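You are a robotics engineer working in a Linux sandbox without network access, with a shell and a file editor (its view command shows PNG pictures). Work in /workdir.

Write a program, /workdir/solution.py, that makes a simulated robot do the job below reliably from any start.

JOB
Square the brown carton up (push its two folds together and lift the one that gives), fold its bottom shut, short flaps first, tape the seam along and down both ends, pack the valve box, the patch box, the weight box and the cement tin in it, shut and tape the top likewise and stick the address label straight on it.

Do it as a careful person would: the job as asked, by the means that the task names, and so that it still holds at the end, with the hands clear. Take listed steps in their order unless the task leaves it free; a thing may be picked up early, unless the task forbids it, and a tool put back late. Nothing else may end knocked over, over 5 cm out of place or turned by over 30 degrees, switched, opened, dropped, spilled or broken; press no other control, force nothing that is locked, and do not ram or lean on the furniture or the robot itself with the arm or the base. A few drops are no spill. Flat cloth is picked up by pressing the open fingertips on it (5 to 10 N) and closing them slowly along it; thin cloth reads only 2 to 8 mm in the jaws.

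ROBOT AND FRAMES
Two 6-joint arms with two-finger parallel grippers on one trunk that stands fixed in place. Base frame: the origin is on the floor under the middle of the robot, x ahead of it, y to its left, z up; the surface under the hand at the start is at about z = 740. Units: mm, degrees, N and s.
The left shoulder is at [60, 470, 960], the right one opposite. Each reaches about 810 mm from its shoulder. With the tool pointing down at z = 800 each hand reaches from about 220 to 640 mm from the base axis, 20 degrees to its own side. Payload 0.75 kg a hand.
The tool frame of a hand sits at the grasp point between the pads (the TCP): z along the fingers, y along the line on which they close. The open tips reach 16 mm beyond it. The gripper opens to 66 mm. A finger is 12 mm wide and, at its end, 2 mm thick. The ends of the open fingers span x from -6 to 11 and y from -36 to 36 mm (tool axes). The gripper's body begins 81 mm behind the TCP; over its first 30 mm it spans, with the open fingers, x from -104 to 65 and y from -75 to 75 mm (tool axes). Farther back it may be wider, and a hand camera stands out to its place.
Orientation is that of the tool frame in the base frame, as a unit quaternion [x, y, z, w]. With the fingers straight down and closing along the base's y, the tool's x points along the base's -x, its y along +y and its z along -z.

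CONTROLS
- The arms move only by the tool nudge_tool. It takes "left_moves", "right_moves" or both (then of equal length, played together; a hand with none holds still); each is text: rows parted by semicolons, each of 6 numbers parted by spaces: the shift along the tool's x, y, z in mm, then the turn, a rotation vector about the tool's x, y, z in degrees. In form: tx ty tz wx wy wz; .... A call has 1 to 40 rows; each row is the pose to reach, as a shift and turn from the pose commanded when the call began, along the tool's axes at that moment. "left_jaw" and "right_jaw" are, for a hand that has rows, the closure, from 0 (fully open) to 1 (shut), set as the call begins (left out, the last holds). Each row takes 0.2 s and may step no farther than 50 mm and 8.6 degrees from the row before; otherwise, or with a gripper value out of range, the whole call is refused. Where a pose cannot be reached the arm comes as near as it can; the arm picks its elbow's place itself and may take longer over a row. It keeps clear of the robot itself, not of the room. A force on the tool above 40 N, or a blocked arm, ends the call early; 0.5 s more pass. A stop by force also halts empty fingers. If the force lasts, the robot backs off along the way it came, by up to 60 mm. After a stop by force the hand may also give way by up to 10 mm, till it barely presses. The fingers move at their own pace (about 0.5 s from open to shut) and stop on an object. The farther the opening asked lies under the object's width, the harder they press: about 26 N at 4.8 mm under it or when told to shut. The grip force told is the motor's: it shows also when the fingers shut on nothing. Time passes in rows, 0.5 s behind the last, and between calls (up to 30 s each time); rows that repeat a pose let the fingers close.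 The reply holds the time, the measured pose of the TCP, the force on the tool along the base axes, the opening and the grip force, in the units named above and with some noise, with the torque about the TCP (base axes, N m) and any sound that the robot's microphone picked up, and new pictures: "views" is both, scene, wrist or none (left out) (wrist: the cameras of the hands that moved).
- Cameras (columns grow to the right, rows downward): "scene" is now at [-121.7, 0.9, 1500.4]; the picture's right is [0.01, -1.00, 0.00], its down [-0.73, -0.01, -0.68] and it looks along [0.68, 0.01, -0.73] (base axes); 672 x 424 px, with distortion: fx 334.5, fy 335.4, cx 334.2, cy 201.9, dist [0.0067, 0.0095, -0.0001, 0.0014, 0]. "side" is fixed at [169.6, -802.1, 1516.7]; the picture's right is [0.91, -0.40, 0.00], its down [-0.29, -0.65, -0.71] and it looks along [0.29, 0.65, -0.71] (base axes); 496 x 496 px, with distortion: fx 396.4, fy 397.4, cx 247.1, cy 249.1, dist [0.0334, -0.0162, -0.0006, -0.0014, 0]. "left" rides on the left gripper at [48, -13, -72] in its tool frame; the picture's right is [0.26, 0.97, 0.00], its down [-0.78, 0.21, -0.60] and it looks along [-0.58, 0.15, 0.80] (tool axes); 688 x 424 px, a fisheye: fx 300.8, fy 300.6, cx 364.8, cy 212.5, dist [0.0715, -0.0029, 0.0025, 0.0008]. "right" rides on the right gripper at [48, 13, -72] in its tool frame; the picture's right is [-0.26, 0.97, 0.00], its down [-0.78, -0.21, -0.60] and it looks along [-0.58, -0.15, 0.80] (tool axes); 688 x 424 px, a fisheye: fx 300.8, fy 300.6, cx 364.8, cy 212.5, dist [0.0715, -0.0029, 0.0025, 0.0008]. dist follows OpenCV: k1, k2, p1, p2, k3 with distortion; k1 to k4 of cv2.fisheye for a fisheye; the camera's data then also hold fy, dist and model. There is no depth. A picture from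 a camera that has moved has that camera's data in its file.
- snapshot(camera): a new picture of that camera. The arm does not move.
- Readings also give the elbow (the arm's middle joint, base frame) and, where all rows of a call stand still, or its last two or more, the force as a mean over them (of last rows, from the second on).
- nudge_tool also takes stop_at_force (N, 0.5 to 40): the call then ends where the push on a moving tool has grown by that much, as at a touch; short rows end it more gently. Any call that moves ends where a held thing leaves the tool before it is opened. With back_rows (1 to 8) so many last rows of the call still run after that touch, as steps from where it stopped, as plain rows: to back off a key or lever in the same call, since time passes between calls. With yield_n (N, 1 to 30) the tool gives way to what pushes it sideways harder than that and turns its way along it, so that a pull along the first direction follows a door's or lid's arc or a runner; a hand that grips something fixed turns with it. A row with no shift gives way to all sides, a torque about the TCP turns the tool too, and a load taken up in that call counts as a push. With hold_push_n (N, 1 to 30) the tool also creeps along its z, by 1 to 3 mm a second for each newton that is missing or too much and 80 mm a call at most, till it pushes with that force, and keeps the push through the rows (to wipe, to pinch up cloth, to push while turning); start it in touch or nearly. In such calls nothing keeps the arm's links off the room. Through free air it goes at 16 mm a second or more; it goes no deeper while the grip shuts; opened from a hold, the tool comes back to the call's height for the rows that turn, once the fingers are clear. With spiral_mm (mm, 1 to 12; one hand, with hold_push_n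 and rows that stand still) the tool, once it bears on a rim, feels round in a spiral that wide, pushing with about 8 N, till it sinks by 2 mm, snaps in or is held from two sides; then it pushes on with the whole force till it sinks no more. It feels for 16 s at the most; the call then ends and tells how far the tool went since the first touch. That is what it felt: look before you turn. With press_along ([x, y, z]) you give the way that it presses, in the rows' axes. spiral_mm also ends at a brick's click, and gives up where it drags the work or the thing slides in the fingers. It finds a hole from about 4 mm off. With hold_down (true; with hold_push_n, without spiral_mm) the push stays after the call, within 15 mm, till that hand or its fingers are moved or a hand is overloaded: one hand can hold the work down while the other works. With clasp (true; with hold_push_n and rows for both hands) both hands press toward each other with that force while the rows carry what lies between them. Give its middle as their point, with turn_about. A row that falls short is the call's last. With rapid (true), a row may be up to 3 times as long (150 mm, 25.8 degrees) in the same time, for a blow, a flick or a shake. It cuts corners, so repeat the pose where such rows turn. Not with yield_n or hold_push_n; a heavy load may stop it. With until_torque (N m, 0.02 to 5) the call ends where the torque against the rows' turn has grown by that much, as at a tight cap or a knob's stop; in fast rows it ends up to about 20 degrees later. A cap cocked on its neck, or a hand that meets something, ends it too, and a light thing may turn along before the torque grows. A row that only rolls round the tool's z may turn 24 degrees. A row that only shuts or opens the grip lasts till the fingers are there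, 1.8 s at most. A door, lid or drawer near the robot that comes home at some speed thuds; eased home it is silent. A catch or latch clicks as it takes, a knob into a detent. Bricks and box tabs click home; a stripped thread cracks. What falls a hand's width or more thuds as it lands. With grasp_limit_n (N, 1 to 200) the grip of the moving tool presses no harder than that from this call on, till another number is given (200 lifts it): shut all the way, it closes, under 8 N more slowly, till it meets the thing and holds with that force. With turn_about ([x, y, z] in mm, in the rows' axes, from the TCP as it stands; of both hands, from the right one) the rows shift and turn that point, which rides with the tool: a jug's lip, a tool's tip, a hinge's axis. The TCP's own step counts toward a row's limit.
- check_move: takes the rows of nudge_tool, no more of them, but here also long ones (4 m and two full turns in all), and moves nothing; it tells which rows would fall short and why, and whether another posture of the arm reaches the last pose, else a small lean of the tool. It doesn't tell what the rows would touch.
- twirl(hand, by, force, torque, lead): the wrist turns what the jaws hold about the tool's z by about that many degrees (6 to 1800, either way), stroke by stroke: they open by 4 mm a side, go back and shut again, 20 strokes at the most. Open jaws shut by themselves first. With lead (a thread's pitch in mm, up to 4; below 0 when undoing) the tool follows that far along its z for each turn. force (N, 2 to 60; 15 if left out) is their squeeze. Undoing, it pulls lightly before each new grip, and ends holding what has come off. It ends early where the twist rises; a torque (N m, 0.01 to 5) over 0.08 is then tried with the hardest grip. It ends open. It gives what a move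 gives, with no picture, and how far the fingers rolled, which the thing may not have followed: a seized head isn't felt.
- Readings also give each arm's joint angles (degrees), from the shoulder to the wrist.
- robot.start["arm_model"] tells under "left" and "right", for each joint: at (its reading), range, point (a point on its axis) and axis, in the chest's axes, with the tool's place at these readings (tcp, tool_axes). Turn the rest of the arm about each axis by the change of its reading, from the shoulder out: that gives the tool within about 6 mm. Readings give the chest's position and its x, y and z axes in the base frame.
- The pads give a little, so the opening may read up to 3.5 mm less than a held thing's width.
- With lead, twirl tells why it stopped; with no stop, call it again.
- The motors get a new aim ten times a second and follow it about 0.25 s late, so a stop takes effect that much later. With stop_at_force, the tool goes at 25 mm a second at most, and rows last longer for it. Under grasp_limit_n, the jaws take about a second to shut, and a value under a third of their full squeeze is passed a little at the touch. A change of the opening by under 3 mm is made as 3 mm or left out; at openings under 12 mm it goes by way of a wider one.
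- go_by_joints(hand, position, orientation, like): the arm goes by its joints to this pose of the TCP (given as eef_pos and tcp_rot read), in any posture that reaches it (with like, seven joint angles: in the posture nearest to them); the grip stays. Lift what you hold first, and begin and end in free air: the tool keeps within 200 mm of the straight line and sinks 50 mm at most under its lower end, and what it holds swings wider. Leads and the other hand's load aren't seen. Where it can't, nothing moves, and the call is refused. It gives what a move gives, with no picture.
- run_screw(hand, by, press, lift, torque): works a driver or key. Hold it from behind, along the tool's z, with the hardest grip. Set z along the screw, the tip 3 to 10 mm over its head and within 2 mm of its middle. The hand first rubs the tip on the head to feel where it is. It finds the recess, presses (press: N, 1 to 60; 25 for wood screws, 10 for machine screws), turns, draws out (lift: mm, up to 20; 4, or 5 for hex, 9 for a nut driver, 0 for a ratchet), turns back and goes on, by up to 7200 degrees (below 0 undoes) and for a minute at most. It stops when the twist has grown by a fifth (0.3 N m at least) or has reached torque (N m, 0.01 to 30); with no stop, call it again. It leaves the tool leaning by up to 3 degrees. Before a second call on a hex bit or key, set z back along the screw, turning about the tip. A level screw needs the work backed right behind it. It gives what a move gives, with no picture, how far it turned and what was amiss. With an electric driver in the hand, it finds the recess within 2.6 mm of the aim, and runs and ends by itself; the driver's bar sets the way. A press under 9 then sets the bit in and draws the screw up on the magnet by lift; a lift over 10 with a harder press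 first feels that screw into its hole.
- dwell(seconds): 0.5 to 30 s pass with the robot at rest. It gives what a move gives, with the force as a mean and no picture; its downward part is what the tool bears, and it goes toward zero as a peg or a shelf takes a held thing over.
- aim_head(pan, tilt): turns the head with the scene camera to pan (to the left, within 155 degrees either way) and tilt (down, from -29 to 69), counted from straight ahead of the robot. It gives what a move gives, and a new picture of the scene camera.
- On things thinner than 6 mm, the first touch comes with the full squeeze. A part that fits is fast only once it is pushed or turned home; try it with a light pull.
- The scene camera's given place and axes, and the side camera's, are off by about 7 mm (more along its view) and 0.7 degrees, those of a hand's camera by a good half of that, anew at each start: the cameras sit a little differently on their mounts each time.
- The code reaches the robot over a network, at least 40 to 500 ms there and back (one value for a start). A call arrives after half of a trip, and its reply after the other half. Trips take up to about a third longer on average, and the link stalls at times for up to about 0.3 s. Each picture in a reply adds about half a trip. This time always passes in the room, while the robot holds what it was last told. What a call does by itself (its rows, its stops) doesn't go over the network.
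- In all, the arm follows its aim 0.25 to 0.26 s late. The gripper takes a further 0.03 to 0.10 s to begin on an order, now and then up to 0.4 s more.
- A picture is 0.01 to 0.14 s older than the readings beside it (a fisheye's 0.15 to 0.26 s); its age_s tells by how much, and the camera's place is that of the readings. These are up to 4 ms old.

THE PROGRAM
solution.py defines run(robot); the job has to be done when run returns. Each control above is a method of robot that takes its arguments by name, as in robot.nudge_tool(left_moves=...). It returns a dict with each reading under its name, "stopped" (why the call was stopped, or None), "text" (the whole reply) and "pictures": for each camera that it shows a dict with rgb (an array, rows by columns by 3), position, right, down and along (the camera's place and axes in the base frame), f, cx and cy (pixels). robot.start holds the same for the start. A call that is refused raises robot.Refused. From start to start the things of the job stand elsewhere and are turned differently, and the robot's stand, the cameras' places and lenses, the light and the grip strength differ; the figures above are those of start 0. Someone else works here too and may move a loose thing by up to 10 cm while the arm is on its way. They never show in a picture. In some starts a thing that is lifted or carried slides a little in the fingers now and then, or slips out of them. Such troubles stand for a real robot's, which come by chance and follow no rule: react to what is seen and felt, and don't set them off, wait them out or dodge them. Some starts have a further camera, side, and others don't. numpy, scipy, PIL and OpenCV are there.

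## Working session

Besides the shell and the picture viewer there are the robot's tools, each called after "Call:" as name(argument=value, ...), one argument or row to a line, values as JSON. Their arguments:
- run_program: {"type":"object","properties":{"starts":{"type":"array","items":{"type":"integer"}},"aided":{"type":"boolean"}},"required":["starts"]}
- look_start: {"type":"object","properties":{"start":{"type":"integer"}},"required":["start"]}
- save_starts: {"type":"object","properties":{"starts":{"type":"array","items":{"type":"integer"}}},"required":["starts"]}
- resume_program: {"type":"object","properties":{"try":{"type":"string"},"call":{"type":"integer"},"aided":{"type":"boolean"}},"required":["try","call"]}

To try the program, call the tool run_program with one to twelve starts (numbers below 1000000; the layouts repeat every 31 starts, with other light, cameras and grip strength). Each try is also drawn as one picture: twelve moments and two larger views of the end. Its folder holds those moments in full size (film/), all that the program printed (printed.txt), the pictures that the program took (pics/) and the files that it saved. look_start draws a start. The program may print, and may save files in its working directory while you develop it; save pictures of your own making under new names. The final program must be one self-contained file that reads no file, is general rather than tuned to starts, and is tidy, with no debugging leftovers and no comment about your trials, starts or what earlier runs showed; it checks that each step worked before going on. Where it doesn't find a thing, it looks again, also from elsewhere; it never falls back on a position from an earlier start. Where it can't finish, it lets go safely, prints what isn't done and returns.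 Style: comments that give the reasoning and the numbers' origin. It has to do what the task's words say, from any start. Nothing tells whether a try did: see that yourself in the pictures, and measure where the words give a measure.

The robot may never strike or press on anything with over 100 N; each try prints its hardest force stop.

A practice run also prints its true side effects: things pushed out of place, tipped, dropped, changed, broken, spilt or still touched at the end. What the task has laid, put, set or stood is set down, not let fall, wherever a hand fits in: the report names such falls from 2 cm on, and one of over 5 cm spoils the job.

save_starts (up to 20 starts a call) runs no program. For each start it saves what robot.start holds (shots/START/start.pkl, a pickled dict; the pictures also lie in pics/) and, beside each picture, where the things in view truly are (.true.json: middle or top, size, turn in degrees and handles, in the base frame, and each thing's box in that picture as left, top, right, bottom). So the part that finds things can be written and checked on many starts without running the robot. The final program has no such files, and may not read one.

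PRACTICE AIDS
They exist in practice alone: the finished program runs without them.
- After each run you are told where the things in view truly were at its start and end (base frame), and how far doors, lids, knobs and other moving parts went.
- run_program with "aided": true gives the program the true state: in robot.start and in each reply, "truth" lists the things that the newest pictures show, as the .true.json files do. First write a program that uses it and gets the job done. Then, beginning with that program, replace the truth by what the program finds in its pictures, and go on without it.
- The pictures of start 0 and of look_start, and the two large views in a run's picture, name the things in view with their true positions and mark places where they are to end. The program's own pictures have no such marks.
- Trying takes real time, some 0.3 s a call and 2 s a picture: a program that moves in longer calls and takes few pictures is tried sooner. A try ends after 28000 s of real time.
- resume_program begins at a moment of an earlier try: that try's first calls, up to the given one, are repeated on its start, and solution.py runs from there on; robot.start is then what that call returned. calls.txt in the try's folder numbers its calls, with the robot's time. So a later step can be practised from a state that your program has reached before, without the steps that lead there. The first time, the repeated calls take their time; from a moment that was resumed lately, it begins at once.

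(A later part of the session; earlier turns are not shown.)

```bash
cd /workdir && cat src/b_view.py src/d_things.py
```

```text
# ---------------------------------------------------------------- pictures

# Colours are taken as (log R/G, log G/B, mean log): the first two hardly change with light and shade.
# The bench's wood is at this place when grey is at (0, 0); each camera's colour cast is reckoned from it.
WOOD = vec(0.20, 0.31)


class View:
    """One picture with its camera's model."""

    def __init__(self, picture):
        self.rgb = picture["rgb"]
        u, _, vt = np.linalg.svd(np.column_stack([picture["right"], picture["down"], picture["along"]]))
        self.pose = pose(picture["position"], u @ vt)
        self.f = vec(picture["f"], picture.get("fy", picture["f"]))
        self.c = vec(picture["cx"], picture["cy"])
        self.k = np.array(picture.get("dist", np.zeros(5)), float)
        self.fisheye = picture.get("model") == "fisheye"
        r, g, b = np.moveaxis(np.log(self.rgb.astype(np.float32) + 4), 2, 0)
        self.tone = np.dstack([r - g, g - b, (r + g + b) / 3])

    @property
    def eye(self):
        return self.pose[:3, 3]

    def _bend(self, a):
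        k = self.k
        return a * (1 + k[0] * a ** 2 + k[1] * a ** 4 + k[2] * a ** 6 + k[3] * a ** 8)

    def _warp(self, x, y):
        k = self.k
        r2 = np.minimum(x * x + y * y, 4.0)
        g = 1 + r2 * (k[0] + r2 * (k[1] + r2 * k[4]))
        return (x * g + 2 * k[2] * x * y + k[3] * (r2 + 2 * x * x),
                y * g + k[2] * (r2 + 2 * y * y) + 2 * k[3] * x * y)

    def pixel(self, points):
        x, y, z = np.moveaxis(at(inv(self.pose), points), -1, 0)
        if self.fisheye:
            r = np.hypot(x, y) + 1e-9
            g = self._bend(np.minimum(np.arctan2(r, z), 1.7)) / r
            u, v = x * g, y * g
        else:
            z = np.maximum(z, 1.0)
            u, v = self._warp(x / z, y / z)
        return np.stack([u, v], -1) * self.f + self.c

    def ray(self, pixels):
        u, v = np.moveaxis((np.asarray(pixels, float) - self.c) / self.f, -1, 0)
        if self.fisheye:
            a = r = np.hypot(u, v) + 1e-9
            for _ in range(12):
                a = a - 0.8 * (self._bend(a) - r)
            d = np.stack([u / r * np.sin(a), v / r * np.sin(a), np.cos(a)], -1)
        else:
            x, y = u, v
            for _ in range(8):
                a, b = self._warp(x, y)
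                x, y = x + u - a, y + v - b
            d = np.stack([x, y, np.ones_like(x)], -1)
            d /= np.linalg.norm(d, axis=-1, keepdims=True)
        return d @ self.pose[:3, :3].T

    def at_height(self, pixels, z):
        d = self.ray(pixels)
        return self.eye + d * ((z - self.eye[2]) / np.minimum(d[..., 2], -1e-3))[..., None]

    def holds(self, pixels, margin=2):
        return np.all((pixels > margin) & (pixels < vec(*self.rgb.shape[1::-1]) - 1 - margin), -1)

    def read(self, pixels, image=None):
        image = self.tone if image is None else image
        rows = pixels.reshape(-1, pixels.shape[-2], 2).astype(np.float32)
        values = cv2.remap(image, rows[..., 0], rows[..., 1], cv2.INTER_LINEAR, borderMode=cv2.BORDER_REPLICATE)
        return values.reshape(pixels.shape[:-1] + image.shape[2:])


def colour_cast(views):
    """What a camera adds to the tones, from the warm part of what it shows of the bench."""
    bench = grid(range(310, 620, 6), range(-700, 330, 6), [TABLE])
    tones = np.vstack([v.read(p[v.holds(p)]) for v in views for p in [v.pixel(bench)] if v.holds(p).any()])
    wood = tones[tones[:, :2].sum(1) > 0.25]
    return (np.median(wood, 0) - vec(*WOOD, 0)).astype(np.float32)


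def colour_mask(view, name):
    """Bounds between the printed colours and the wood, which lie 0.3 or more apart in tone."""
    u, v, light = np.moveaxis(cv2.GaussianBlur(view.tone, (0, 0), 0.6), 2, 0)
    return {"green": (u < -0.15) & (v > -0.02) & (light > -1.6),
            "blue": (u < -0.08) & (v < -0.2 + 0.3 * np.minimum(0, light + 1.2)),
            "red": (u > 0.36) & (v < 0.02 + 0.45 * u - 0.1 * u * u),
            "yellow": (v > 0.62) & (u < 0.04 + 0.25 * v) & (u > -0.1),
            "white": (light > 0.1) & (u < 0.13) & (u > -0.2) & (v < 0.16) & (v > -0.2),
            "wood": (np.abs(u - WOOD[0]) < 0.12) & (np.abs(v - WOOD[1]) < 0.17) & (light > -1.1)}[name]


def disc(size):
    return cv2.getStructuringElement(cv2.MORPH_ELLIPSE, (int(size) | 1,) * 2)


def blobs(view, name, with_print=0):
    """Outlines (pixels) of the patches of a colour. White that touches one and reaches no farther than with_print
    pixels from it is print, and belongs to it."""
    mask = colour_mask(view, name).astype(np.uint8)
    mask &= cv2.morphologyEx(mask, cv2.MORPH_OPEN, np.ones((2, 2), np.uint8))
    if with_print:
        away = cv2.distanceTransform(1 - mask, cv2.DIST_L2, 3)
        whites, count = ndimage.label(colour_mask(view, "white"))
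        index = np.arange(count + 1)
        belongs = (ndimage.minimum(away, whites, index) < 4.5) & (ndimage.maximum(away, whites, index) < with_print) & (index > 0)
        mask |= belongs[whites]
    count, groups = cv2.connectedComponents(cv2.dilate(mask, disc(5 if view.fisheye else 3)))
    groups *= mask
    found = [np.argwhere(groups == k)[:, ::-1] for k in np.flatnonzero(np.bincount(groups.ravel(), minlength=count) > 25) if k]
    return [cv2.convexHull(p.astype(np.int32))[:, 0].astype(float) for p in found]


def fit_outline(view, outline, shape, guesses, spread):
    """Fits a convex shape to a patch: in each of 24 directions both must reach equally far.

    shape(x) gives the shape's corners. Returns x and the mean miss in mm."""
    rays = view.ray(outline)
    frame = axes(rays.mean(0), view.pose[:3, 1])
    compass = ring(0, 0, 1, [0], 24)[:, :2].T

    def reach(directions):
        p = directions @ frame
        return (p[:, :2] / p[:, 2:] @ compass).max(0)

    seen = reach(rays) + 0.5 / view.f[0]
    far = norm(shape(guesses[0]).mean(0) - view.eye)
    blur = max(1.0, 0.6 * far / view.f[0])

    def fit(x0):
        def misses(x):
            return np.r_[far * (reach(shape(x) - view.eye) - seen), (x - x0) / spread]
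        result = least_squares(misses, x0, loss="soft_l1", f_scale=blur, max_nfev=30)
        return result.x, float(np.abs(result.fun[:24]).mean())

    return min((fit(np.array(x0, float)) for x0 in guesses), key=lambda f: f[1])


# ---------------------------------------------------------------- models of flat panels, fitted by their edges

def dots(lines, counts):
    """Points spread along lines (n x 2 x 3), and the lines' directions there."""
    which = np.repeat(np.arange(len(lines)), counts)
    share = np.concatenate([(np.arange(n) + 1.0) / (n + 1) for n in counts])[:, None]
    run = (lines[:, 1] - lines[:, 0])[which]
    return lines[which, 0] + share * run, run / np.linalg.norm(run, axis=1, keepdims=True)


def dot_counts(lines, step):
    return np.maximum(2, np.linalg.norm(lines[:, 1] - lines[:, 0], axis=1) // step).astype(int)


def unhidden(eye, points, panels):
    """Which points no panel (a parallelogram of four corners) hides. A panel doesn't hide what lies on it."""
    free = np.ones(len(points), bool)
    sight = points - eye
    far = np.linalg.norm(sight, axis=1)
    for corner, a, _, b in panels:
        frame = np.linalg.inv(np.column_stack([a - corner, b - corner, unit(np.cross(a - corner, b - corner))]))
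        e, d = frame @ (eye - corner), sight @ frame.T
        s = -e[2] / np.where(np.abs(d[:, 2]) < 1e-9, 1e-9, d[:, 2])
        hit = e[:2] + s[:, None] * d[:, :2]
        free &= ~((s > 0) & ((1 - s) * far > 6) & np.all((hit > 0) & (hit < 1), 1))
    return free


# Card against wood differs little in hue and card against card not at all, so hue counts double and light counts.
EDGE_WEIGHTS = np.float32([2.5, 1.5, 1.0])


def is_robot(tones):
    """The arms are dark and grey."""
    return (tones[..., 2] < -0.35) & (tones[..., 0] + tones[..., 1] < 0.2)


def across(view, points, along):
    pixels = view.pixel(points)
    d = view.pixel(points + along) - pixels
    d /= np.linalg.norm(d, axis=1, keepdims=True) + 1e-9
    return pixels, d, d[:, ::-1] * (-1, 1)


def edge_marks(view, pixels, tangent, normal, span):
    """Across each point: where the tone changes fastest (pixels off), and how much each such place counts."""
    steps = np.arange(-span - 3, span + 3.1)
    spots = (pixels[:, None, None] + steps[None, :, None, None] * normal[:, None, None]
             + vec(-2, -1, 0, 1, 2)[None, None, :, None] * tangent[:, None, None])
    tones = view.read(spots.reshape(len(pixels), -1, 2)).reshape(len(pixels), len(steps), 5, 3).mean(2)
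    slope = np.linalg.norm(ndimage.gaussian_filter1d(tones, 0.8, 1, order=1) * EDGE_WEIGHTS, axis=2)
    before, here, after = slope[:, 2:-4], slope[:, 3:-3], slope[:, 4:-2]
    peak = (here >= before) & (here > after)
    offsets = steps[3:-3] + np.clip((after - before) / (2 * (2 * here - before - after) + 1e-6), -0.5, 0.5)
    hidden = is_robot(tones[:, :-6]) & is_robot(tones[:, 6:])
    return offsets, peak * ~hidden * here ** 2 / (here ** 2 + 0.06 ** 2), ~hidden[:, span]


def fit_edges(views, model, x0, spread, spans=(8, 4, 2)):
    """Moves a model onto the edges in the pictures. model(x) gives its lines and its panels.

    Every edge near a model point pulls, in a window that narrows, so that wood grain and print are outvoted.
    Returns x and how well the visible points lie on edges (0 to 1)."""
    x0, spread = np.array(x0, float), np.array(spread, float)
    x, counts, support = x0.copy(), dot_counts(model(x0)[0], 7), 0.0
    for span in spans:
        lines, panels = model(x)
        points, along = dots(lines, counts)
        moved = [dots(model(x + 0.1 * e)[0], counts)[0] for e in np.eye(len(x))]
        slopes, offsets, weights = [], [], []
        for view in views:
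            pixels, tangent, normal = across(view, points, along)
            use = np.flatnonzero(unhidden(view.eye, points, panels) & view.holds(pixels, 4))
            if len(use):
                off, weight, free = edge_marks(view, pixels[use], tangent[use], normal[use], span)
                slope = np.column_stack([np.sum((view.pixel(m) - pixels) * normal, 1) / 0.1 for m in moved])
                slopes.append(slope[use][free])
                offsets.append(off[free])
                weights.append(weight[free])
        if sum(map(len, slopes)) < 15:
            return x, 0.0
        slopes, offsets, weights = np.vstack(slopes), np.vstack(offsets), np.vstack(weights)
        step = np.zeros(len(x))
        for width in np.geomspace(span / 2, max(0.8, span / 5), 10):
            pull = weights * np.exp(-0.5 * ((offsets - (slopes @ step)[:, None]) / width) ** 2)
            share = pull / (pull.sum(1, keepdims=True) + 0.25)
            # Neighbouring points see the same edge, so four of them count as one against the first guess.
            firm, aim = share.sum(1) / (4 * width ** 2), (share * offsets).sum(1) / (4 * width ** 2)
            step = np.linalg.solve((slopes.T * firm) @ slopes + np.diag(spread ** -2),
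                                   slopes.T @ aim + (x0 - x) / spread ** 2)
        x, support = x + step, float(pull.max(1).mean())
    return x, support


def edge_maps(view):
    """For eight directions, how strong an edge runs that way near each pixel; and how rough the picture is there."""
    tone = cv2.GaussianBlur(view.tone, (0, 0), 1.0) * EDGE_WEIGHTS
    gx, gy = cv2.Sobel(tone, -1, 1, 0) / 8, cv2.Sobel(tone, -1, 0, 1) / 8
    maps = []
    for k in range(8):
        c, s = cos(22.5 * k), sin(22.5 * k)
        net = np.linalg.norm(c * gx + s * gy, axis=2) - np.linalg.norm(c * gy - s * gx, axis=2)
        net = np.maximum(net, 0) ** 2
        maps.append(cv2.GaussianBlur(net / (net + 0.05 ** 2), (0, 0), 1.2))
    rough = cv2.GaussianBlur(np.hypot(gx[..., 2], gy[..., 2]), (0, 0), 1.5)
    warm = view.tone[..., 0] + view.tone[..., 1]
    rough = np.where(is_robot(view.tone), 0.5, np.maximum(rough / (rough + 0.015), warm < 0.2))
    return np.array(maps), rough


def search_edges(view, model, x0, reach, turn, keep=3):
    """The best rough places (x, y and yaw, the first three of x) of a plain brown model: edges on its lines,
    and no texture on its panels."""
    maps, rough = edge_maps(view)
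    limit = np.array(rough.shape[::-1]) - 1
    shifts = grid(np.arange(-reach[0], reach[0] + 1, 6), np.arange(-reach[1], reach[1] + 1, 6), [0])
    found = []
    for yaw in np.arange(-turn, turn + 1, 3):
        x = np.array(x0, float)
        x[2] += yaw
        lines, panels = model(x)
        points, along = dots(lines, dot_counts(lines, 22))
        use = unhidden(view.eye, points, panels)
        normal = across(view, points[use], along[use])[2]
        way = np.round(np.degrees(np.arctan2(normal[:, 1], normal[:, 0])) / 22.5).astype(int) % 8
        inner = np.array([c + i * (a - c) + j * (b - c) for c, a, _, b in panels for i in (0.15, 0.5, 0.85) for j in (0.2, 0.8)])
        inner = inner[unhidden(view.eye, inner, panels)]
        u, v = np.moveaxis(np.clip(view.pixel(shifts[:, None] + np.vstack([points[use], inner])) + 0.5, 0, limit).astype(int), 2, 0)
        n = len(way)
        score = maps[way, v[:, :n], u[:, :n]].mean(1) - 0.6 * rough[v[:, n:], u[:, n:]].mean(1)
        for k in np.argsort(-score)[:20]:
            found.append((score[k], np.r_[x[:2] + shifts[k, :2], x[2:]]))
    best = []
    for _, x in sorted(found, key=lambda f: -f[0]):
        if len(best) < keep and all(norm((x - other)[:3] * (1, 1, 2)) > 13 for other in best):
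            best.append(x)
    return best


# ---------------------------------------------------------------- the things
# Sizes were measured on the things themselves. The carton's walls are 240 x 170 inside and 3.5 thick.

HALF_LONG, HALF_SHORT, FLAP = 122.0, 87.0, 85.0     # to the middle of the card
SHORT_DROP = 4.0                                    # the short flaps are hinged this much nearer the middle
ON_FLAPS, ON_BOTTOM = 187.0, 103.0                  # height of the upper long hinges, upside down and upright
FLAT_LONG, FLAT_HALF = 411.0, 136.0


def outline_of(panel):
    return [(panel[k], panel[(k + 1) % 4]) for k in range(4)]


def flat_model(x):
    """The flat carton. x: the middle of its left fold and its yaw; the carton lies toward that frame's -y."""
    frame = level(*x[:3], TABLE + 9)
    top = np.array([(-FLAT_HALF, 0, -3), (FLAT_HALF, 0, -3), (FLAT_HALF, -FLAT_LONG, 2), (-FLAT_HALF, -FLAT_LONG, 2)])
    slots = [((s * 52, -170, 3), (s * FLAT_HALF, -170, 3)) for s in (1, -1)]
    return at(frame, np.array(outline_of(top) + slots)), at(frame, top[None])


def tube(frame, depth, skew, flaps):
    """Lines and panels of the opened carton. The frame is in the middle of one opening, with y along the seam and
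    z out of the carton. flaps: how far the flaps at +y, -y, +x and -x are folded in; skew: degrees off square."""
    wide = (HALF_SHORT + 1) * vec(cos(skew), sin(skew), 0)
    long = (HALF_LONG + 1) * Y
    lines, panels = [], []
    for out, along, drop, angle in zip((long, -long, wide, -wide), (wide, wide, long, long), (SHORT_DROP, SHORT_DROP, 0, 0), flaps):
        inward = -unit(out - along * (out @ along) / (along @ along))
        hinge, foot, side = out - drop * Z, out - (depth - drop * (depth > 150)) * Z, along - 3 * unit(along)
        tip = hinge + FLAP * (Z * cos(angle) + inward * sin(angle))
        panels += [(foot - along, foot + along, hinge + along, hinge - along), (hinge - side, hinge + side, tip + side, tip - side)]
        lines += [(foot - along, foot + along)] + outline_of(panels[-1])
    lines += [(i * long + j * wide - depth * Z, i * long + j * wide) for i in (1, -1) for j in (1, -1)]
    return at(frame, np.array(lines)), at(frame, np.array(panels))


def standing_model(height):
    """x: place and yaw, skew, and the four upper flaps."""
    return lambda x: tube(level(*x[:3], TABLE + height), height, x[3], x[4:])


def lying_frame(x):
    """The frame of the opening that faces the robot, for a carton on its side. x: place, yaw and skew."""
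    return level(*x[:3], TABLE + 2 + HALF_SHORT * cos(x[3])) @ pose(-51 * X, rot(Y, -90))


def lying_model(x):
    return tube(lying_frame(x), ON_FLAPS, x[3], (0, 0, 0, 0))


# The goods: length, width and height, and the colour that each is known by.
VALVE, PATCH, WEIGHT, TIN = "valve box", "patch box", "weight box", "cement tin"
GOODS = {VALVE: (85, 48, 42), PATCH: (80, 52, 32), WEIGHT: (70, 45, 34), TIN: (50, 50, 52)}
COLOUR = {VALVE: "green", PATCH: "red", WEIGHT: "blue", TIN: "yellow"}
# The tape gun lies on its side. Its frame is on the roller, x toward the nose and y toward the roll.
GUN_MIDDLE = TABLE + 29
HANDLE = block((-295, -168), (22, 44), (-17, 17))
HUB = ring(-105, 59, 37, [25], 20)
# The label lies on the feeder, x toward its heading; the peel bar sticks out beside its free end.
FEEDER_TOP = TABLE + 75
LABEL_HALF = vec(57, 38)
LABEL_WHITE = np.vstack([block((-57, 57), (-38, 38), [0]), block((-32, -24), (-50, 50), [0])])


def corners_of(name):
    a, b, h = GOODS[name]
    return ring(0, 0, a / 2, (0, h), 20) if name == TIN else block((-a / 2, a / 2), (-b / 2, b / 2), (0, h))


def fit_patches(view, outlines, corners, floor, fits_here, yaws):
    """Fits a shape, whose frame is at the height floor, to each patch. Returns (mean miss, frame), best first."""
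    found = []
    for outline in outlines:
        middle = view.at_height(outline, floor + corners[:, 2].mean()).mean(0)
        if fits_here(middle) and view.holds(outline, 1).all():
            guesses = [(*(middle - rot(Z, yaw) @ corners.mean(0))[:2], yaw) for yaw in yaws]
            x, miss = fit_outline(view, outline, lambda x: at(level(*x, floor), corners), guesses, vec(99, 99, 60))
            found.append((miss, level(*x, floor)))
    return sorted(found, key=lambda f: f[0])


def find_good(view, name, fits_here, floor=TABLE):
    # The tin's white lid reaches 25 mm from its yellow tag.
    print_reach = 32 * view.f[0] / (view.eye[2] - floor - GOODS[name][2])
    outlines = blobs(view, COLOUR[name], print_reach)
    return fit_patches(view, outlines, corners_of(name), floor, fits_here, (0,) if name == TIN else (0, 60, 120))


def find_gun(view):
    """The gun's frame from its red handle and its red hub, or None."""
    outlines = blobs(view, "red")
    handles, hubs = (fit_patches(view, outlines, shape - shape.mean(0) * (1, 1, 0), GUN_MIDDLE, lambda p: p[1] < -150, yaws)
                     for shape, yaws in ((HANDLE, (-50, 0, 50)), (HUB, (0,))))
    apart = (HUB.mean(0) - HANDLE.mean(0)) * (1, 1, 0)
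    pairs = [(a + b + abs(norm(hub[:3, 3] - handle[:3, 3]) - norm(apart)), handle[:3, 3], hub[:3, 3])
             for a, handle in handles for b, hub in hubs]
    miss, handle, hub = min(pairs, key=lambda p: p[0], default=(99, None, None))
    if miss > 20:
        return None
    turn = rot(Z, math.degrees(math.atan2(*(hub - handle)[1::-1]) - math.atan2(apart[1], apart[0])))
    return pose((handle + hub) / 2 - turn @ (HUB.mean(0) + HANDLE.mean(0)) * (0.5, 0.5, 0), turn)


def label_model(height):
    def model(x):
        sheet = at(level(*x, height), np.array([(1, 1, 0), (1, -1, 0), (-1, -1, 0), (-1, 1, 0)]) * (*LABEL_HALF, 0))
        return np.array(outline_of(sheet)), []
    return model


def find_label(view, height, white, yaw, fits_here):
    """The label's frame, or None."""
    found = fit_patches(view, blobs(view, "white"), white, height, fits_here, (yaw - 25, yaw + 25))
    if not found or found[0][0] > 8:
        return None
    x, _ = fit_edges([view], label_model(height), (*found[0][1][:2, 3], yaw_of(found[0][1])), (4, 4, 4), (3, 2))
    return level(*x, height)
```

```bash
cd /workdir && cat src/e_room.py src/f_moves.py
```

```text
# ---------------------------------------------------------------- what is where, and keeping clear of it

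# The hand as balls (x, y, z, radius in the tool's frame), from the sizes given and from pictures of it.
# A finger thickens from 2 mm at its end to 42 mm; its balls are (x, how far outside the pad, z, radius).
FINGER = [(x, out, z, r) for out, z, r in ((0, 13, 3), (3.5, 2, 4.5), (6.5, -12, 7)) for x in (-3, 8)] + [(2, 10, -32, 12), (0, 14, -58, 18)]
BODY = ([(x, y, -96, 16) for x in (-10, 10) for y in (-60, -30, 0, 30, 60)]
        + [(50, 0, -98, 16), (-45, 0, -112, 22), (-83, 0, -113, 22), (0, 0, -135, 38), (0, 0, -190, 40)])
# The gun with its roll, in its own frame.
GUN_BALLS = np.array([(0, 0, 0, 27), (-40, 22, 0, 30), (-105, 59, 0, 58), (-150, 10, 0, 30), (-230, 33, 0, 22), (-280, 33, 0, 22)], float)


def placed(t, balls):
    return np.column_stack([at(t, balls[:, :3]), balls[:, 3]])


def hand_balls(hand, poses, opening=OPEN):
    own = [(x, s * (opening / 2 + out), z, r) for s in (1, -1) for x, out, z, r in FINGER] + BODY + [(50, 13 * MIRROR[hand], -76, 16)]
    return np.vstack([placed(t, np.array(own, float)) for t in poses])


def arm_balls(arm, q):
    elbow, wrist, tool = links(arm.hand, q)
    forearm = [(*(elbow + s * (wrist - elbow)), 42) for s in np.linspace(0, 0.85, 6)]
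    return np.vstack([forearm, hand_balls(arm.hand, [tool], arm.jaw)] + ([] if arm.load is None else [placed(tool, arm.load)]))


def points_as_balls(points, radius=0.0):
    return np.column_stack([points, np.full(len(points), radius)])


class Solid:
    """An upright box in a frame, from corner low to corner high, with its upright edges rounded by round_by."""

    def __init__(self, frame, low, high, round_by=0.0):
        self.into = inv(frame @ pose(np.add(low, high) / 2))
        self.half = np.subtract(high, low) / 2 - (round_by, round_by, 0)
        self.round_by = round_by

    def clearance(self, balls):
        d = np.abs(at(self.into, balls[:, :3])) - self.half
        flat = np.hypot(*np.maximum(d[:, :2], 0).T) + np.minimum(d[:, :2].max(1), 0) - self.round_by
        away = np.hypot(np.maximum(flat, 0), np.maximum(d[:, 2], 0)) + np.minimum(np.maximum(flat, d[:, 2]), 0)
        return float(np.min(away - balls[:, 3], initial=999))


def good_solid(name, frame):
    a, b, h = GOODS[name]
    return Solid(frame, (-a / 2, -b / 2, 0), (a / 2, b / 2, h), a / 2 if name == TIN else 0)


def gun_solids(frame):
    return [Solid(frame, (-159, 5, -29), (-51, 113, 29), 54), Solid(frame, (-295, 20, -29), (-160, 46, 18)),
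            Solid(frame, (-180, -12, -29), (12, 32, 26))]


def feeder_solids(label):
    return [Solid(label, (-34, -60, -75), (86, 60, 2)), Solid(label, (-58, -39, -3), (0, 39, 2))]


class Room:
    """solids holds a list of Solid under each name."""

    def __init__(self):
        base = np.eye(4)
        self.front = self.left = None
        self.solids = {"stand": [Solid(base, (-400, -900, 0), (172, 900, 835))],
                       # The picture board and the stock cartons; nothing of the job lies as far back.
                       "back": [Solid(base, (672, -1200, 0), (1200, 900, 1150))]}

    def clearance(self, balls, skip=(), only=None):
        names = [name for name in only or self.solids if name in self.solids and name not in skip]
        return min((solid.clearance(balls) for name in names for solid in self.solids[name]), default=999.0)

    def map_bench(self, view, known):
        """Finds the bench's front and left edges, and whatever else stands on it. known: point clouds to leave out."""
        xs, ys = np.arange(190, 670, 5.0), np.arange(-950, 750, 5.0)
        pixels = view.pixel(grid(xs, ys, [TABLE])).reshape(len(xs), len(ys), 2)
        wood = colour_mask(view, "wood").astype(np.uint8)
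        for points in known:
            cv2.fillConvexPoly(wood, cv2.convexHull(view.pixel(points).round().astype(np.int32)), 1)
        bare = (view.read(pixels, wood) > 0) & view.holds(pixels)
        bare = cv2.morphologyEx(bare.astype(np.uint8), cv2.MORPH_OPEN, disc(5)) > 0
        # The top's front face is wood too, and seems to add a little.
        self.front = np.median(xs[bare[:, np.abs(ys + 200) < 300].argmax(0)]) + 5
        self.left = np.median(ys[::-1][bare[xs > self.front + 20, ::-1].argmax(1)])
        taken = ~bare & (xs > self.front + 20)[:, None] & (ys < self.left - 15) & (ys > self.left - 1280)
        taken = cv2.morphologyEx(cv2.morphologyEx(taken.astype(np.uint8), cv2.MORPH_OPEN, disc(5)), cv2.MORPH_CLOSE, disc(9))
        self.solids["spares"] = []
        for contour in cv2.findContours(taken, cv2.RETR_EXTERNAL, cv2.CHAIN_APPROX_NONE)[0]:
            if cv2.contourArea(contour) > 80:
                points = np.column_stack([xs[contour[:, 0, 1]], ys[contour[:, 0, 0]], np.full(len(contour), TABLE)])
                middle, radius = cv2.minEnclosingCircle(np.float32(points[:, :2]))
                # A patch includes the bench that the thing hides; a spare roll of tape is taken at its real size.
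                x, miss = fit_outline(view, view.pixel(points), lambda x: ring(*x, 54, (TABLE, TABLE + 48)), [middle], 99)
                if miss < 9:
                    middle, radius = x, 57
                self.solids["spares"].append(Solid(level(*middle, 0), (-radius, -radius, 0), (radius, radius, 50), radius))


def raised(q):
    return q - vec(0, 20, 0, 0, 0, 0)


def drawn_in(q):
    """The wrist 1300 mm up and near the shoulder: there the hand clears the open carton however it is turned."""
    return np.r_[q[0], -15, 95, q[3:]]


def aside(q, bend):
    return np.r_[10, -15, 95, q[3], bend, q[5]]


class Mover(Bot):
    """The robot in its room: it finds ways that touch nothing."""

    def __init__(self, robot):
        super().__init__(robot)
        self.room = Room()

    def room_for(self, hand, q, skip=()):
        """How near the arm comes to anything, the bench and the other arm included."""
        balls = arm_balls(self.arm[hand], q)
        other = self.arm[R if hand == L else L]
        others = arm_balls(other, other.q)
        apart = np.linalg.norm(balls[:, None, :3] - others[:, :3], axis=2) - balls[:, 3:] - others[:, 3]
        return min(self.room.clearance(balls, skip), apart.min(), np.min(balls[:, 2] - balls[:, 3]) - TABLE)

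    def go(self, hand, goal, skip=()):
        """To the joint angles goal, by the first of several ways that leaves room."""
        arm = self.arm[hand]
        start = arm.aimed_joints()
        out, back = [raised(start), drawn_in(start)], [drawn_in(goal), raised(goal)]
        if start[4] * goal[4] > 0:
            detours = [[], out[:1], back[1:], out[:1] + back[1:], out + back, out + [aside(start, start[4]), aside(goal, goal[4])] + back]
        else:
            # With the wrist nearly straight, the hand stays almost in place while the wrist turns over.
            over = [aside(start, math.copysign(25, start[4])), aside(goal, math.copysign(25, goal[4]))]
            detours = [out[:1] + over + back[1:], out + over + back]
        wanted = min(25, min(self.room_for(hand, q, skip) for q in (start, goal)) - 3)
        tried = []
        for detour in detours:
            route = [start] + [q for q in detour if slack_of_joints(hand, q) > 0] + [goal]
            room = min(self.room_for(hand, a + (b - a) * s, skip) for a, b in zip(route, route[1:])
                       for s in np.linspace(0, 1, 2 + int(np.abs(b - a).max() // 4)))
            tried.append((room, route))
            if room >= wanted:
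                break
        room, route = max(tried, key=lambda t: t[0])
        if room < min(wanted, 5):
            raise Trouble(f"no free way for the {hand} arm")
        poses = []
        for a, b in zip(route, route[1:]):
            if a[4] * b[4] > 0:
                poses += joint_line(hand, a, b)
            else:
                self.send({hand: poses})
                self.jump(hand, b)
                poses = []
        self.send({hand: poses})

    def travel(self, hand, path, bend=None, skip=()):
        """To the first of the poses, in a posture that carries through all of them. bend: the sign of the wrist's."""
        now = self.arm[hand].q
        options = [(slack, q) for slack, q in ways(hand, path) if slack > -2 and (bend is None or bend * q[4] > 0)]
        if not options:
            raise Trouble(f"the {hand} arm can't reach {path[0][:3, 3].round()}")
        self.go(hand, max(options, key=lambda o: min(o[0], 10) - 0.01 * np.abs(o[1] - now).sum())[1], skip)

    def clear_off(self, *hands):
        """High up and out of the head camera's view of the bench."""
        for hand in hands:
            q = self.arm[hand].aimed_joints()
            self.go(hand, aside(q, math.copysign(45, q[4])))


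# ---------------------------------------------------------------- the hands' poses for each step
# flat is the frame on the bench under the flat carton's left fold; top is that of the opened carton (see tube).

def flat_balls(flat):
    return points_as_balls(dots(flat_model((*flat[:2, 3], yaw_of(flat)))[0][:4], [12, 18, 12, 18])[0] - 4 * Z, 6)


def carton_balls(top, depth, above):
    """The carton's walls, from depth under the frame to above over it."""
    rim = [(x, y) for x in np.linspace(-84, 84, 7) for y in np.linspace(-119, 119, 9) if abs(x) == 84 or abs(y) == 119]
    return placed(top, np.array([(x, y, z, 6) for x, y in rim for z in np.linspace(6 - depth, above - 6, 8)]))


# Where the open fingertips may press on the flat carton to slide it, and how far the hand leans for reach.
SLIDE_GRIPS = {L: [((0, -70), 25), ((0, -70), 45), ((-85, -50), 55)], R: [((0, -330), 15), ((-85, -330), 15), ((0, -300), -15)]}


def on_flat(flat, hand, grip, height):
    (x, y), slant = grip
    return flat @ tips((x, y, 13 + height), lean(slant, MIRROR[hand] * Y), MIRROR[hand] * Y)


def at_left_fold(flat, out, height, slant=22):
    return flat @ tips((0, out, height), lean(slant, -Y), -Y)


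def at_right_fold(flat, out, height):
    return flat @ tips((0, -FLAT_LONG - out, height), lean(25, Y), Y)


def raising(flat, angle):
    """The right fingertips carry the raised fold round its wall's lower hinge; from 35 degrees on they get behind the wall."""
    past = max(0, angle - 35)
    radius = max(150, 169 - 0.8 * past)
    return flat @ tips((0, -241 - radius * cos(angle), 6 + radius * sin(angle)), lean(min(25 + past, 65), Y), Y)


def shearing(flat, angle):
    """The left fingertips low on the left wall, the right ones high on the right wall: the pair bends the carton over."""
    return {L: flat @ tips((0, 0, 2 + 90 * sin(angle)), lean(72, -Y), -Y),
            R: flat @ tips((0, -240 - 65 * cos(angle), 2 + 155 * sin(angle)), lean(65, Y), Y)}


def squaring_paths(flat):
    bent = [shearing(flat, angle) for angle in (90, 130)]
    return {L: [at_left_fold(flat, 10, 70), at_left_fold(flat, 10, 6), at_left_fold(flat, 2, 9, 50)] + [b[L] for b in bent],
            R: [at_right_fold(flat, 14, 70), at_right_fold(flat, 14, 7)] + [raising(flat, a) for a in (20, 35, 60, 90)] + [b[R] for b in bent]}


def on_long_flap(side, angle, radius, along, off=0.0):
    return vec(side * (HALF_SHORT - radius * sin(angle) + off * cos(angle)), along, radius * cos(angle) + off * sin(angle))


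def pinching(top, angle, depth=22):
    """The left hand takes the far long flap by its left edge, so that a roll of the wrist folds it."""
    return top @ tips(on_long_flap(1, angle, 66, 120 - depth), -Y, vec(-sin(angle), 0, cos(angle)))


def tipping_up(lying, standing, share):
    """The frame of the carton's bottom opening, as the carton is tipped up over its far lower edge."""
    angle, way = 90 * share, min(1.0, share / 0.85)
    middle = (1 - way) * at(lying, -51 * Z) + way * standing[:3, 3]
    yaw = math.degrees(math.atan2(-lying[0, 1], lying[1, 1]))
    turn = rot(Z, yaw + way * (yaw_of(standing) - yaw)) @ rot(Y, angle - 90)
    place = middle + 51 * turn[:, 2]
    return pose((*place[:2], TABLE + (HALF_SHORT + 2) * cos(angle) + ON_FLAPS * sin(angle)), turn)


def standing_path(lying, standing):
    return [pinching(lying, 0, -45)] + [pinching(tipping_up(lying, standing, s), 0) for s in np.linspace(0, 1, 16)]


def grasps(name):
    """(slant, tool pose in the good's frame): across its width, the pads' middle over its middle, the mount up."""
    height = max(GOODS[name][2] - 24, 11)
    for yaw in range(0, 360, 30 if name == TIN else 180):
        way = vec(cos(yaw), sin(yaw), 0)
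        for slant in (12, 24, 0, 36):
            yield slant, tips(height * Z + 11 * sin(slant) * way, lean(slant, way), way)


def good_balls(name):
    a, b, h = GOODS[name]
    if name == TIN:
        return points_as_balls(ring(0, 0, 15, (10, h - 10), 8), 10)
    return points_as_balls(grid(np.linspace(8 - a / 2, a / 2 - 8, 5), np.linspace(8 - b / 2, b / 2 - 8, 3), (8, h - 8)), 9)
```

```bash
cd /workdir && cat src/g_job.py
```

```text
# ---------------------------------------------------------------- the job

FIXED = ("stand", "back", "spares", "feeder", "gun")


def tries(count, attempt, recover):
    """Repeats a step that has run into trouble."""
    for left in range(count, 0, -1):
        try:
            return attempt()
        except Trouble as trouble:
            print("again:", trouble)  # dev
            if left == 1:
                raise
            recover()


def on_bench(point):
    return 200 < point[0] < 670 and -420 < point[1] < 700


class Job:
    def __init__(self, robot):
        self.bot = Mover(robot)
        self.goods, self.packed = {}, []
        self.gun = self.label = self.flat = self.top = None
        self.squaring_spot = self.taping_spot = self.packing_spot = self.slide = self.sweep = None

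    @property
    def room(self):
        return self.bot.room

    def steps(self):
        return [("look round", self.look_round), ("make room", self.make_room), ("slide", self.slide_flat),
                ("square", self.square_up), ("stand", self.stand_up)]

    # ------------------------------------------------------------ looking

    def note_good(self, name, frame):
        self.goods[name] = frame
        self.room.solids[name] = [good_solid(name, frame)]
        t = Spy.T.get(name)  # dev
        log(name, frame[:2, 3], round(yaw_of(frame)), t and ("err", frame[:2, 3] - t["centre"][:2], round(wrap(yaw_of(frame) - t["yaw"], 180)), t["tilt"]))  # dev

    def note_gun(self, frame):
        self.gun = frame
        self.room.solids["gun"] = gun_solids(frame)

    def see_flat(self, view, guess, reach, turn):
        places = search_edges(view, flat_model, guess, reach, turn)
        x, support = max((fit_edges([view], flat_model, x, (8, 8, 3), (4, 2, 2)) for x in places), key=lambda f: f[1])
        log("flat", x, "%.2f" % support, carton_words())  # dev
        if support < 0.4:
            raise Trouble("the flat carton isn't seen")
        self.flat = level(*x)
        self.room.solids["carton"] = [Solid(self.flat, (-FLAT_HALF, -FLAT_LONG, 0), (FLAT_HALF, 0, 14))]

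    def look_round(self):
        bot = self.bot
        bot.survey()
        log(bot.errors)  # dev
        bot.clear_off(L, R)
        view = bot.see()
        self.see_flat(view, (450, -20, 0), (140, 180), 36)
        for name in GOODS:
            found = find_good(view, name, on_bench)
            if not found:
                raise Trouble(f"the {name} isn't seen")
            self.note_good(name, found[0][1])
        gun = find_gun(view)
        self.label = find_label(view, FEEDER_TOP, LABEL_WHITE, 0, lambda p: p[0] > 400 and on_bench(p))
        if gun is None or self.label is None:
            raise Trouble("the tape gun or the label isn't seen")
        self.note_gun(gun)
        self.room.solids["feeder"] = feeder_solids(self.label)
        self.room.map_bench(view, [at(frame, corners_of(name)) for name, frame in self.goods.items()]
                            + [at(self.label, block((-58, 90), (-62, 62), (-75, 0))),
                               at(gun, np.vstack([ring(-105, 59, 56, (-29, 29)), HANDLE, block((-180, 12), (-12, 32), (-29, 26))]))])

    # ------------------------------------------------------------ planning

    def fits(self, paths, room=6, names=FIXED):
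        """Whether each hand can follow its poses and stays clear of what is to stay where it is."""
        return all(self.room.clearance(hand_balls(hand, chain(path, 40, 20)), only=names) > room and ease(hand, path) > 3
                   for hand, path in paths.items())

    def slide_plan(self, goal):
        """(frames of the flat carton on its way, the hands' grips), or None. The left hand joins in where it reaches."""
        room = min(12, self.room.clearance(flat_balls(self.flat), only=FIXED) - 3)
        for via in ([], [pose((goal[:3, 3] + self.flat[:3, 3]) / 2, self.flat[:3, :3])], [pose(goal[:3, 3], self.flat[:3, :3])]):
            frames = chain([self.flat] + via + [goal], 12, 2.5)
            if self.room.clearance(np.vstack([flat_balls(f) for f in frames]), only=FIXED) < room:
                continue
            grips = {hand: next((grip for grip in options if self.fits({hand: [on_flat(frames[0], hand, grip, 60)]
                                                                        + [on_flat(f, hand, grip, 0) for f in frames[::-4][::-1]]})), None)
                     for hand, options in SLIDE_GRIPS.items()}
            if grips[R]:
                return frames, {hand: grip for hand, grip in grips.items() if grip}
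        return None

    def plan(self):
        """Chooses where the carton is squared up, and notes all the room that the work will take."""
        front = self.room.front
        self.taping_spot = level(max(375, front + 105), -190, 35, TABLE + ON_FLAPS)
        self.packing_spot = level(max(340, front + 80), -70, 20, TABLE + ON_BOTTOM)
        spots = grid(np.arange(max(365, front + 75), 480, 15), np.arange(-120, 160, 12), (0, 10, 20, -10))
        for spot in sorted(spots, key=lambda s: norm((s - (385, -60, 5)) * (1, 0.6, 3))):
            flat = level(*spot)
            if self.room.clearance(flat_balls(flat), only=FIXED) < 15 or not self.fits(squaring_paths(flat)):
                continue
            lying = lying_frame((*at(flat, (0, -170, 0))[:2], spot[2], 0))
            slide = self.fits({L: standing_path(lying, self.taping_spot)}) and self.slide_plan(flat)
            if slide:
                break
        else:
            raise Trouble("no room to square the carton up")
        self.squaring_spot, (frames, grips) = flat, slide
        balls = [flat_balls(f) for f in frames]
        balls += [hand_balls(hand, [on_flat(f, hand, grip, 0) for f in frames]) for hand, grip in grips.items()]
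        balls += [hand_balls(hand, chain(path, 20, 10)) for hand, path in squaring_paths(flat).items()]
        balls += [carton_balls(blend(self.taping_spot, shifted(self.packing_spot, 84 * Z), s), ON_FLAPS, 0) for s in (0, 0.5, 1)]
        balls = np.vstack(balls)
        self.sweep = balls[balls[:, 2] - balls[:, 3] < TABLE + 70]
        log("plan", spot, grips, len(frames), "front", front, self.room.left)  # dev

    # ------------------------------------------------------------ the goods

    def in_the_way(self, name):
        return good_solid(name, self.goods[name]).clearance(self.sweep) < 12

    def holds(self, name, frame):
        """The grasps that there are room and reach for, if the good stands at frame: (room, slant, grasp, wrist's bend)."""
        found = []
        for slant, grasp in grasps(name):
            tool = frame @ grasp
            room = self.room.clearance(hand_balls(L, [backed(tool, d) for d in (0, 20, 50, 100)]), skip=(name, "carton"))
            if room > 0:
                found += [(min(room, 10) + min(slack, 15) / 3, slant, grasp, np.sign(q[4]))
                          for slack, q in ways(L, [backed(tool, 100), tool, shifted(tool, 80 * Z)]) if slack > 2]
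        return sorted(found, key=lambda f: -f[0])

    def parking(self, name):
        """A grasp and the nearest place out of the way where the good can be taken again, or None."""
        here, room = self.goods[name], self.room
        holds = self.holds(name, here)
        yaws = (yaw_of(here),) if name == TIN else (-40, 0, 45, 90, 140, 180, -135, -90)
        spots = grid(np.arange(room.front + 35, 620, 15), np.arange(60, room.left - 30, 15), yaws)
        others = [other for other in self.goods if other != name]
        for spot in sorted(spots, key=lambda s: norm(s[:2] - here[:2, 3]) + 0.3 * abs(wrap(s[2] - yaw_of(here)))) if holds else ():
            there = level(*spot)
            balls = placed(there, good_balls(name))
            if (balls[:, 0].min() < room.front + 12 or balls[:, 1].max() > room.left - 15 or room.clearance(balls, only=FIXED) < 14
                    or room.clearance(balls, only=others) < 28 or good_solid(name, there).clearance(self.sweep) < 22):
                continue
            again = [hold for hold in self.holds(name, there) if hold[0] > 9]
            if {12, 24} <= {hold[1] for hold in again}:
                for _, _, grasp, bend in holds:
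                    if any(np.allclose(grasp, hold[2]) and bend == hold[3] for hold in again):
                        return grasp, bend, there
        return None

    def take(self, name, choose):
        """Grasps a good. choose() gives (grasp, wrist's bend, where it is to go) for the good's present place.

        The hand's camera looks last, as the good may have been moved while the arm was on its way."""
        bot, arm = self.bot, self.bot.arm[L]
        for _ in range(4):
            choice = choose()
            if choice is None:
                raise Trouble(f"no way to take the {name}")
            grasp, bend, goal = choice
            before = self.goods[name]
            tool = before @ grasp
            bot.travel(L, [backed(tool, 100), tool, shifted(tool, 80 * Z)], bend)
            bot.grip({L: OPEN}, 2)
            found = find_good(bot.see(L), name, lambda p: norm(p[:2] - before[:2, 3]) < 130)
            if not found or found[0][0] > 4:
                self.find_again(name)
                continue
            turn = 0 if name == TIN else wrap(yaw_of(found[0][1]) - yaw_of(before), 180)
            self.note_good(name, level(*found[0][1][:2, 3], yaw_of(before) + turn))
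            if norm(self.goods[name][:3, 3] - before[:3, 3]) < 15 and abs(turn) < 12:
                break
        else:
            raise Trouble(f"the {name} isn't seen clearly")
        tool = self.goods[name] @ grasp
        bot.move({L: backed(tool, 40)})
        bot.settle(L)
        bot.move({L: tool}, mm=12)
        bot.settle(L)
        rep("at good", [L])  # dev
        bot.grip({L: 0}, 7, grasp_limit_n=15)
        rep("gripped", [L])  # dev
        if not -6 < arm.width - GOODS[name][1] < 4:
            raise Trouble(f"the {name} isn't in the jaws")
        arm.load = placed(inv(grasp), good_balls(name))
        del self.room.solids[name]
        return grasp, bend, goal

    def find_again(self, name):
        self.bot.clear_off(L)
        found = find_good(self.bot.see(), name, on_bench)
        if not found:
            raise Trouble(f"the {name} isn't seen")
        self.note_good(name, found[0][1])

    def park(self, name):
        bot, arm = self.bot, self.bot.arm[L]
        grasp, bend, there = self.take(name, lambda: self.parking(name))
        tool = there @ grasp
        bot.shift({L: 80 * Z}, mm=16)
        bot.travel(L, [shifted(tool, 80 * Z), tool], bend)
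        bot.move({L: shifted(tool, 15 * Z)}, mm=16)
        bot.settle(L)
        bot.move({L: shifted(tool, -3 * Z)}, mm=6)
        rep("put", [L])  # dev
        bot.grip({L: OPEN})
        arm.load = None
        bot.move({L: backed(tool, 100)}, mm=20)
        self.note_good(name, there)

    def make_room(self):
        self.plan()
        for _ in range(8):
            waiting = sorted(filter(self.in_the_way, self.goods), key=lambda name: -self.goods[name][1, 3])
            if not waiting:
                return
            # A good that is hemmed in is freed by moving its nearest neighbour.
            near = sorted(self.goods, key=lambda name: norm(self.goods[name][:3, 3] - self.goods[waiting[0]][:3, 3]))
            name = next((name for name in waiting + near if self.parking(name)), None)
            if name is None:
                break
            self.park(name)
        raise Trouble("the goods can't be moved out of the way")

    # ------------------------------------------------------------ squaring up

    def slide_flat(self):
        """Presses on the flat carton and slides it to the chosen spot: the pads hold it better than the bench does."""
        bot = self.bot
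        for _ in range(4):
            bot.clear_off(L, R)
            self.see_flat(bot.see(), (*self.flat[:2, 3], yaw_of(self.flat)), (60, 60), 15)
            far, turn = gap(self.flat, self.squaring_spot)
            if far < 14 and turn < 5:
                return
            slide = self.slide_plan(self.squaring_spot)
            if slide is None:
                break
            frames, grips = slide
            for hand, grip in grips.items():
                bot.travel(hand, [on_flat(frames[0], hand, grip, 60)] + [on_flat(f, hand, grip, 0) for f in frames])
            bot.move({hand: on_flat(frames[0], hand, grip, -10) for hand, grip in grips.items()}, mm=10, jaws=dict.fromkeys(grips, OPEN))
            rep("pressed")  # dev
            bot.send({hand: [on_flat(f, hand, grip, -10) for f in frames] for hand, grip in grips.items()})
            rep("slid")  # dev
            bot.shift(dict.fromkeys(grips, 70 * Z), mm=15)
            self.flat = frames[-1]
        raise Trouble("the flat carton won't slide")

    def square_up(self):
        bot, left, right = self.bot, self.bot.arm[L], self.bot.arm[R]
        flat = self.flat
        paths = squaring_paths(flat)
        for hand in (L, R):
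            bot.travel(hand, paths[hand])
        bot.move({hand: shifted(paths[hand][1], 18 * Z) for hand in (L, R)}, jaws={L: OPEN, R: OPEN})
        bot.settle(L, R)
        # Both hands feel for the bench. The left stays pressed on it, as a stop.
        bot.move({hand: shifted(paths[hand][1], -10 * Z) for hand in (L, R)}, mm=5)
        rep("touch")  # dev
        height = right.pose[2, 3] + 4
        bot.move({R: pose((*right.aim[:2, 3], height), right.aim[:3, :3])})
        bot.settle(R)
        push = flat[:3, 1]
        for _ in range(16):
            bot.shift({R: 5 * push + np.clip(height - right.pose[2, 3], -2, 2) * Z}, mm=3)
            lag = (right.aim - right.pose)[:3, 3] @ push
            log("push", "lag %.1f" % lag, "z %.1f" % (right.pose[2, 3] - height), right.force, left.force)  # dev
            if lag > 20 or right.force @ push < -28:
                break
        bot.shift({R: 45 * Z + 3 * push}, mm=5)
        kt("lifted"); rep()  # dev
        flat = flat @ pose((0, at(inv(flat) @ left.pose, TIP * Z)[1] - 6, 0))
        bot.move({R: [raising(flat, angle) for angle in (22, 30, 38)]}, mm=6)
        kt("38"); rep()  # dev
        bot.move({L: at_left_fold(flat, 6, 2, 50), R: raising(flat, 46)}, mm=5, deg=3)
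        bot.send({R: [raising(flat, angle) for angle in range(48, 91, 2)]})
        kt("90"); rep()  # dev
        bot.move({L: [shifted(left.aim, 40 * Z), shearing(flat, 90)[L]]}, mm=10, deg=3)
        for angles in (range(90, 131, 2), range(126, 89, -4)):
            bot.send({hand: [shearing(flat, angle)[hand] for angle in angles] for hand in (L, R)}, rest=2)
            kt("sheared"); rep()  # dev
        bot.shift({L: 50 * push + 30 * Z, R: -50 * push + 10 * Z}, mm=8)
        self.flat = flat
        self.room.solids["carton"] = [Solid(flat, (-160, -320, 0), (160, -30, 180))]
        bot.clear_off(L, R)
        self.see_lying(bot.see(), (*at(flat, (0, -170, 0))[:2], yaw_of(flat), 0))

    def see_lying(self, view, guess):
        places = search_edges(view, lying_model, guess, (42, 54), 12)
        x, support = max((fit_edges([view], lying_model, x, (8, 8, 3, 8), (6, 3, 2)) for x in places), key=lambda f: f[1])
        log("lying", x, "%.2f" % support, carton_words())  # dev
        self.top = lying_frame(x)
        self.room.solids["carton"] = [Solid(level(*x[:3]), (-140, -130, 0), (140, 130, 180))]

    def stand_up(self):
        bot = self.bot
        path = standing_path(self.top, self.taping_spot)
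        bot.travel(L, path)
        bot.settle(L)
        bot.move({L: path[1]}, mm=15, jaws={L: OPEN})
        bot.grip({L: 0}, grasp_limit_n=200)
        rep("pinched", [L])  # dev
        for part in (path[2:6], path[6:10], path[10:14], path[14:]):  # dev
            bot.move({L: part}, mm=14, deg=4); kt("tip"); rep("", [L])  # dev
        bot.grip({L: 40})
        bot.move({L: pinching(self.taping_spot, 0, -45)}, mm=15)
        kt("stood")  # dev
```

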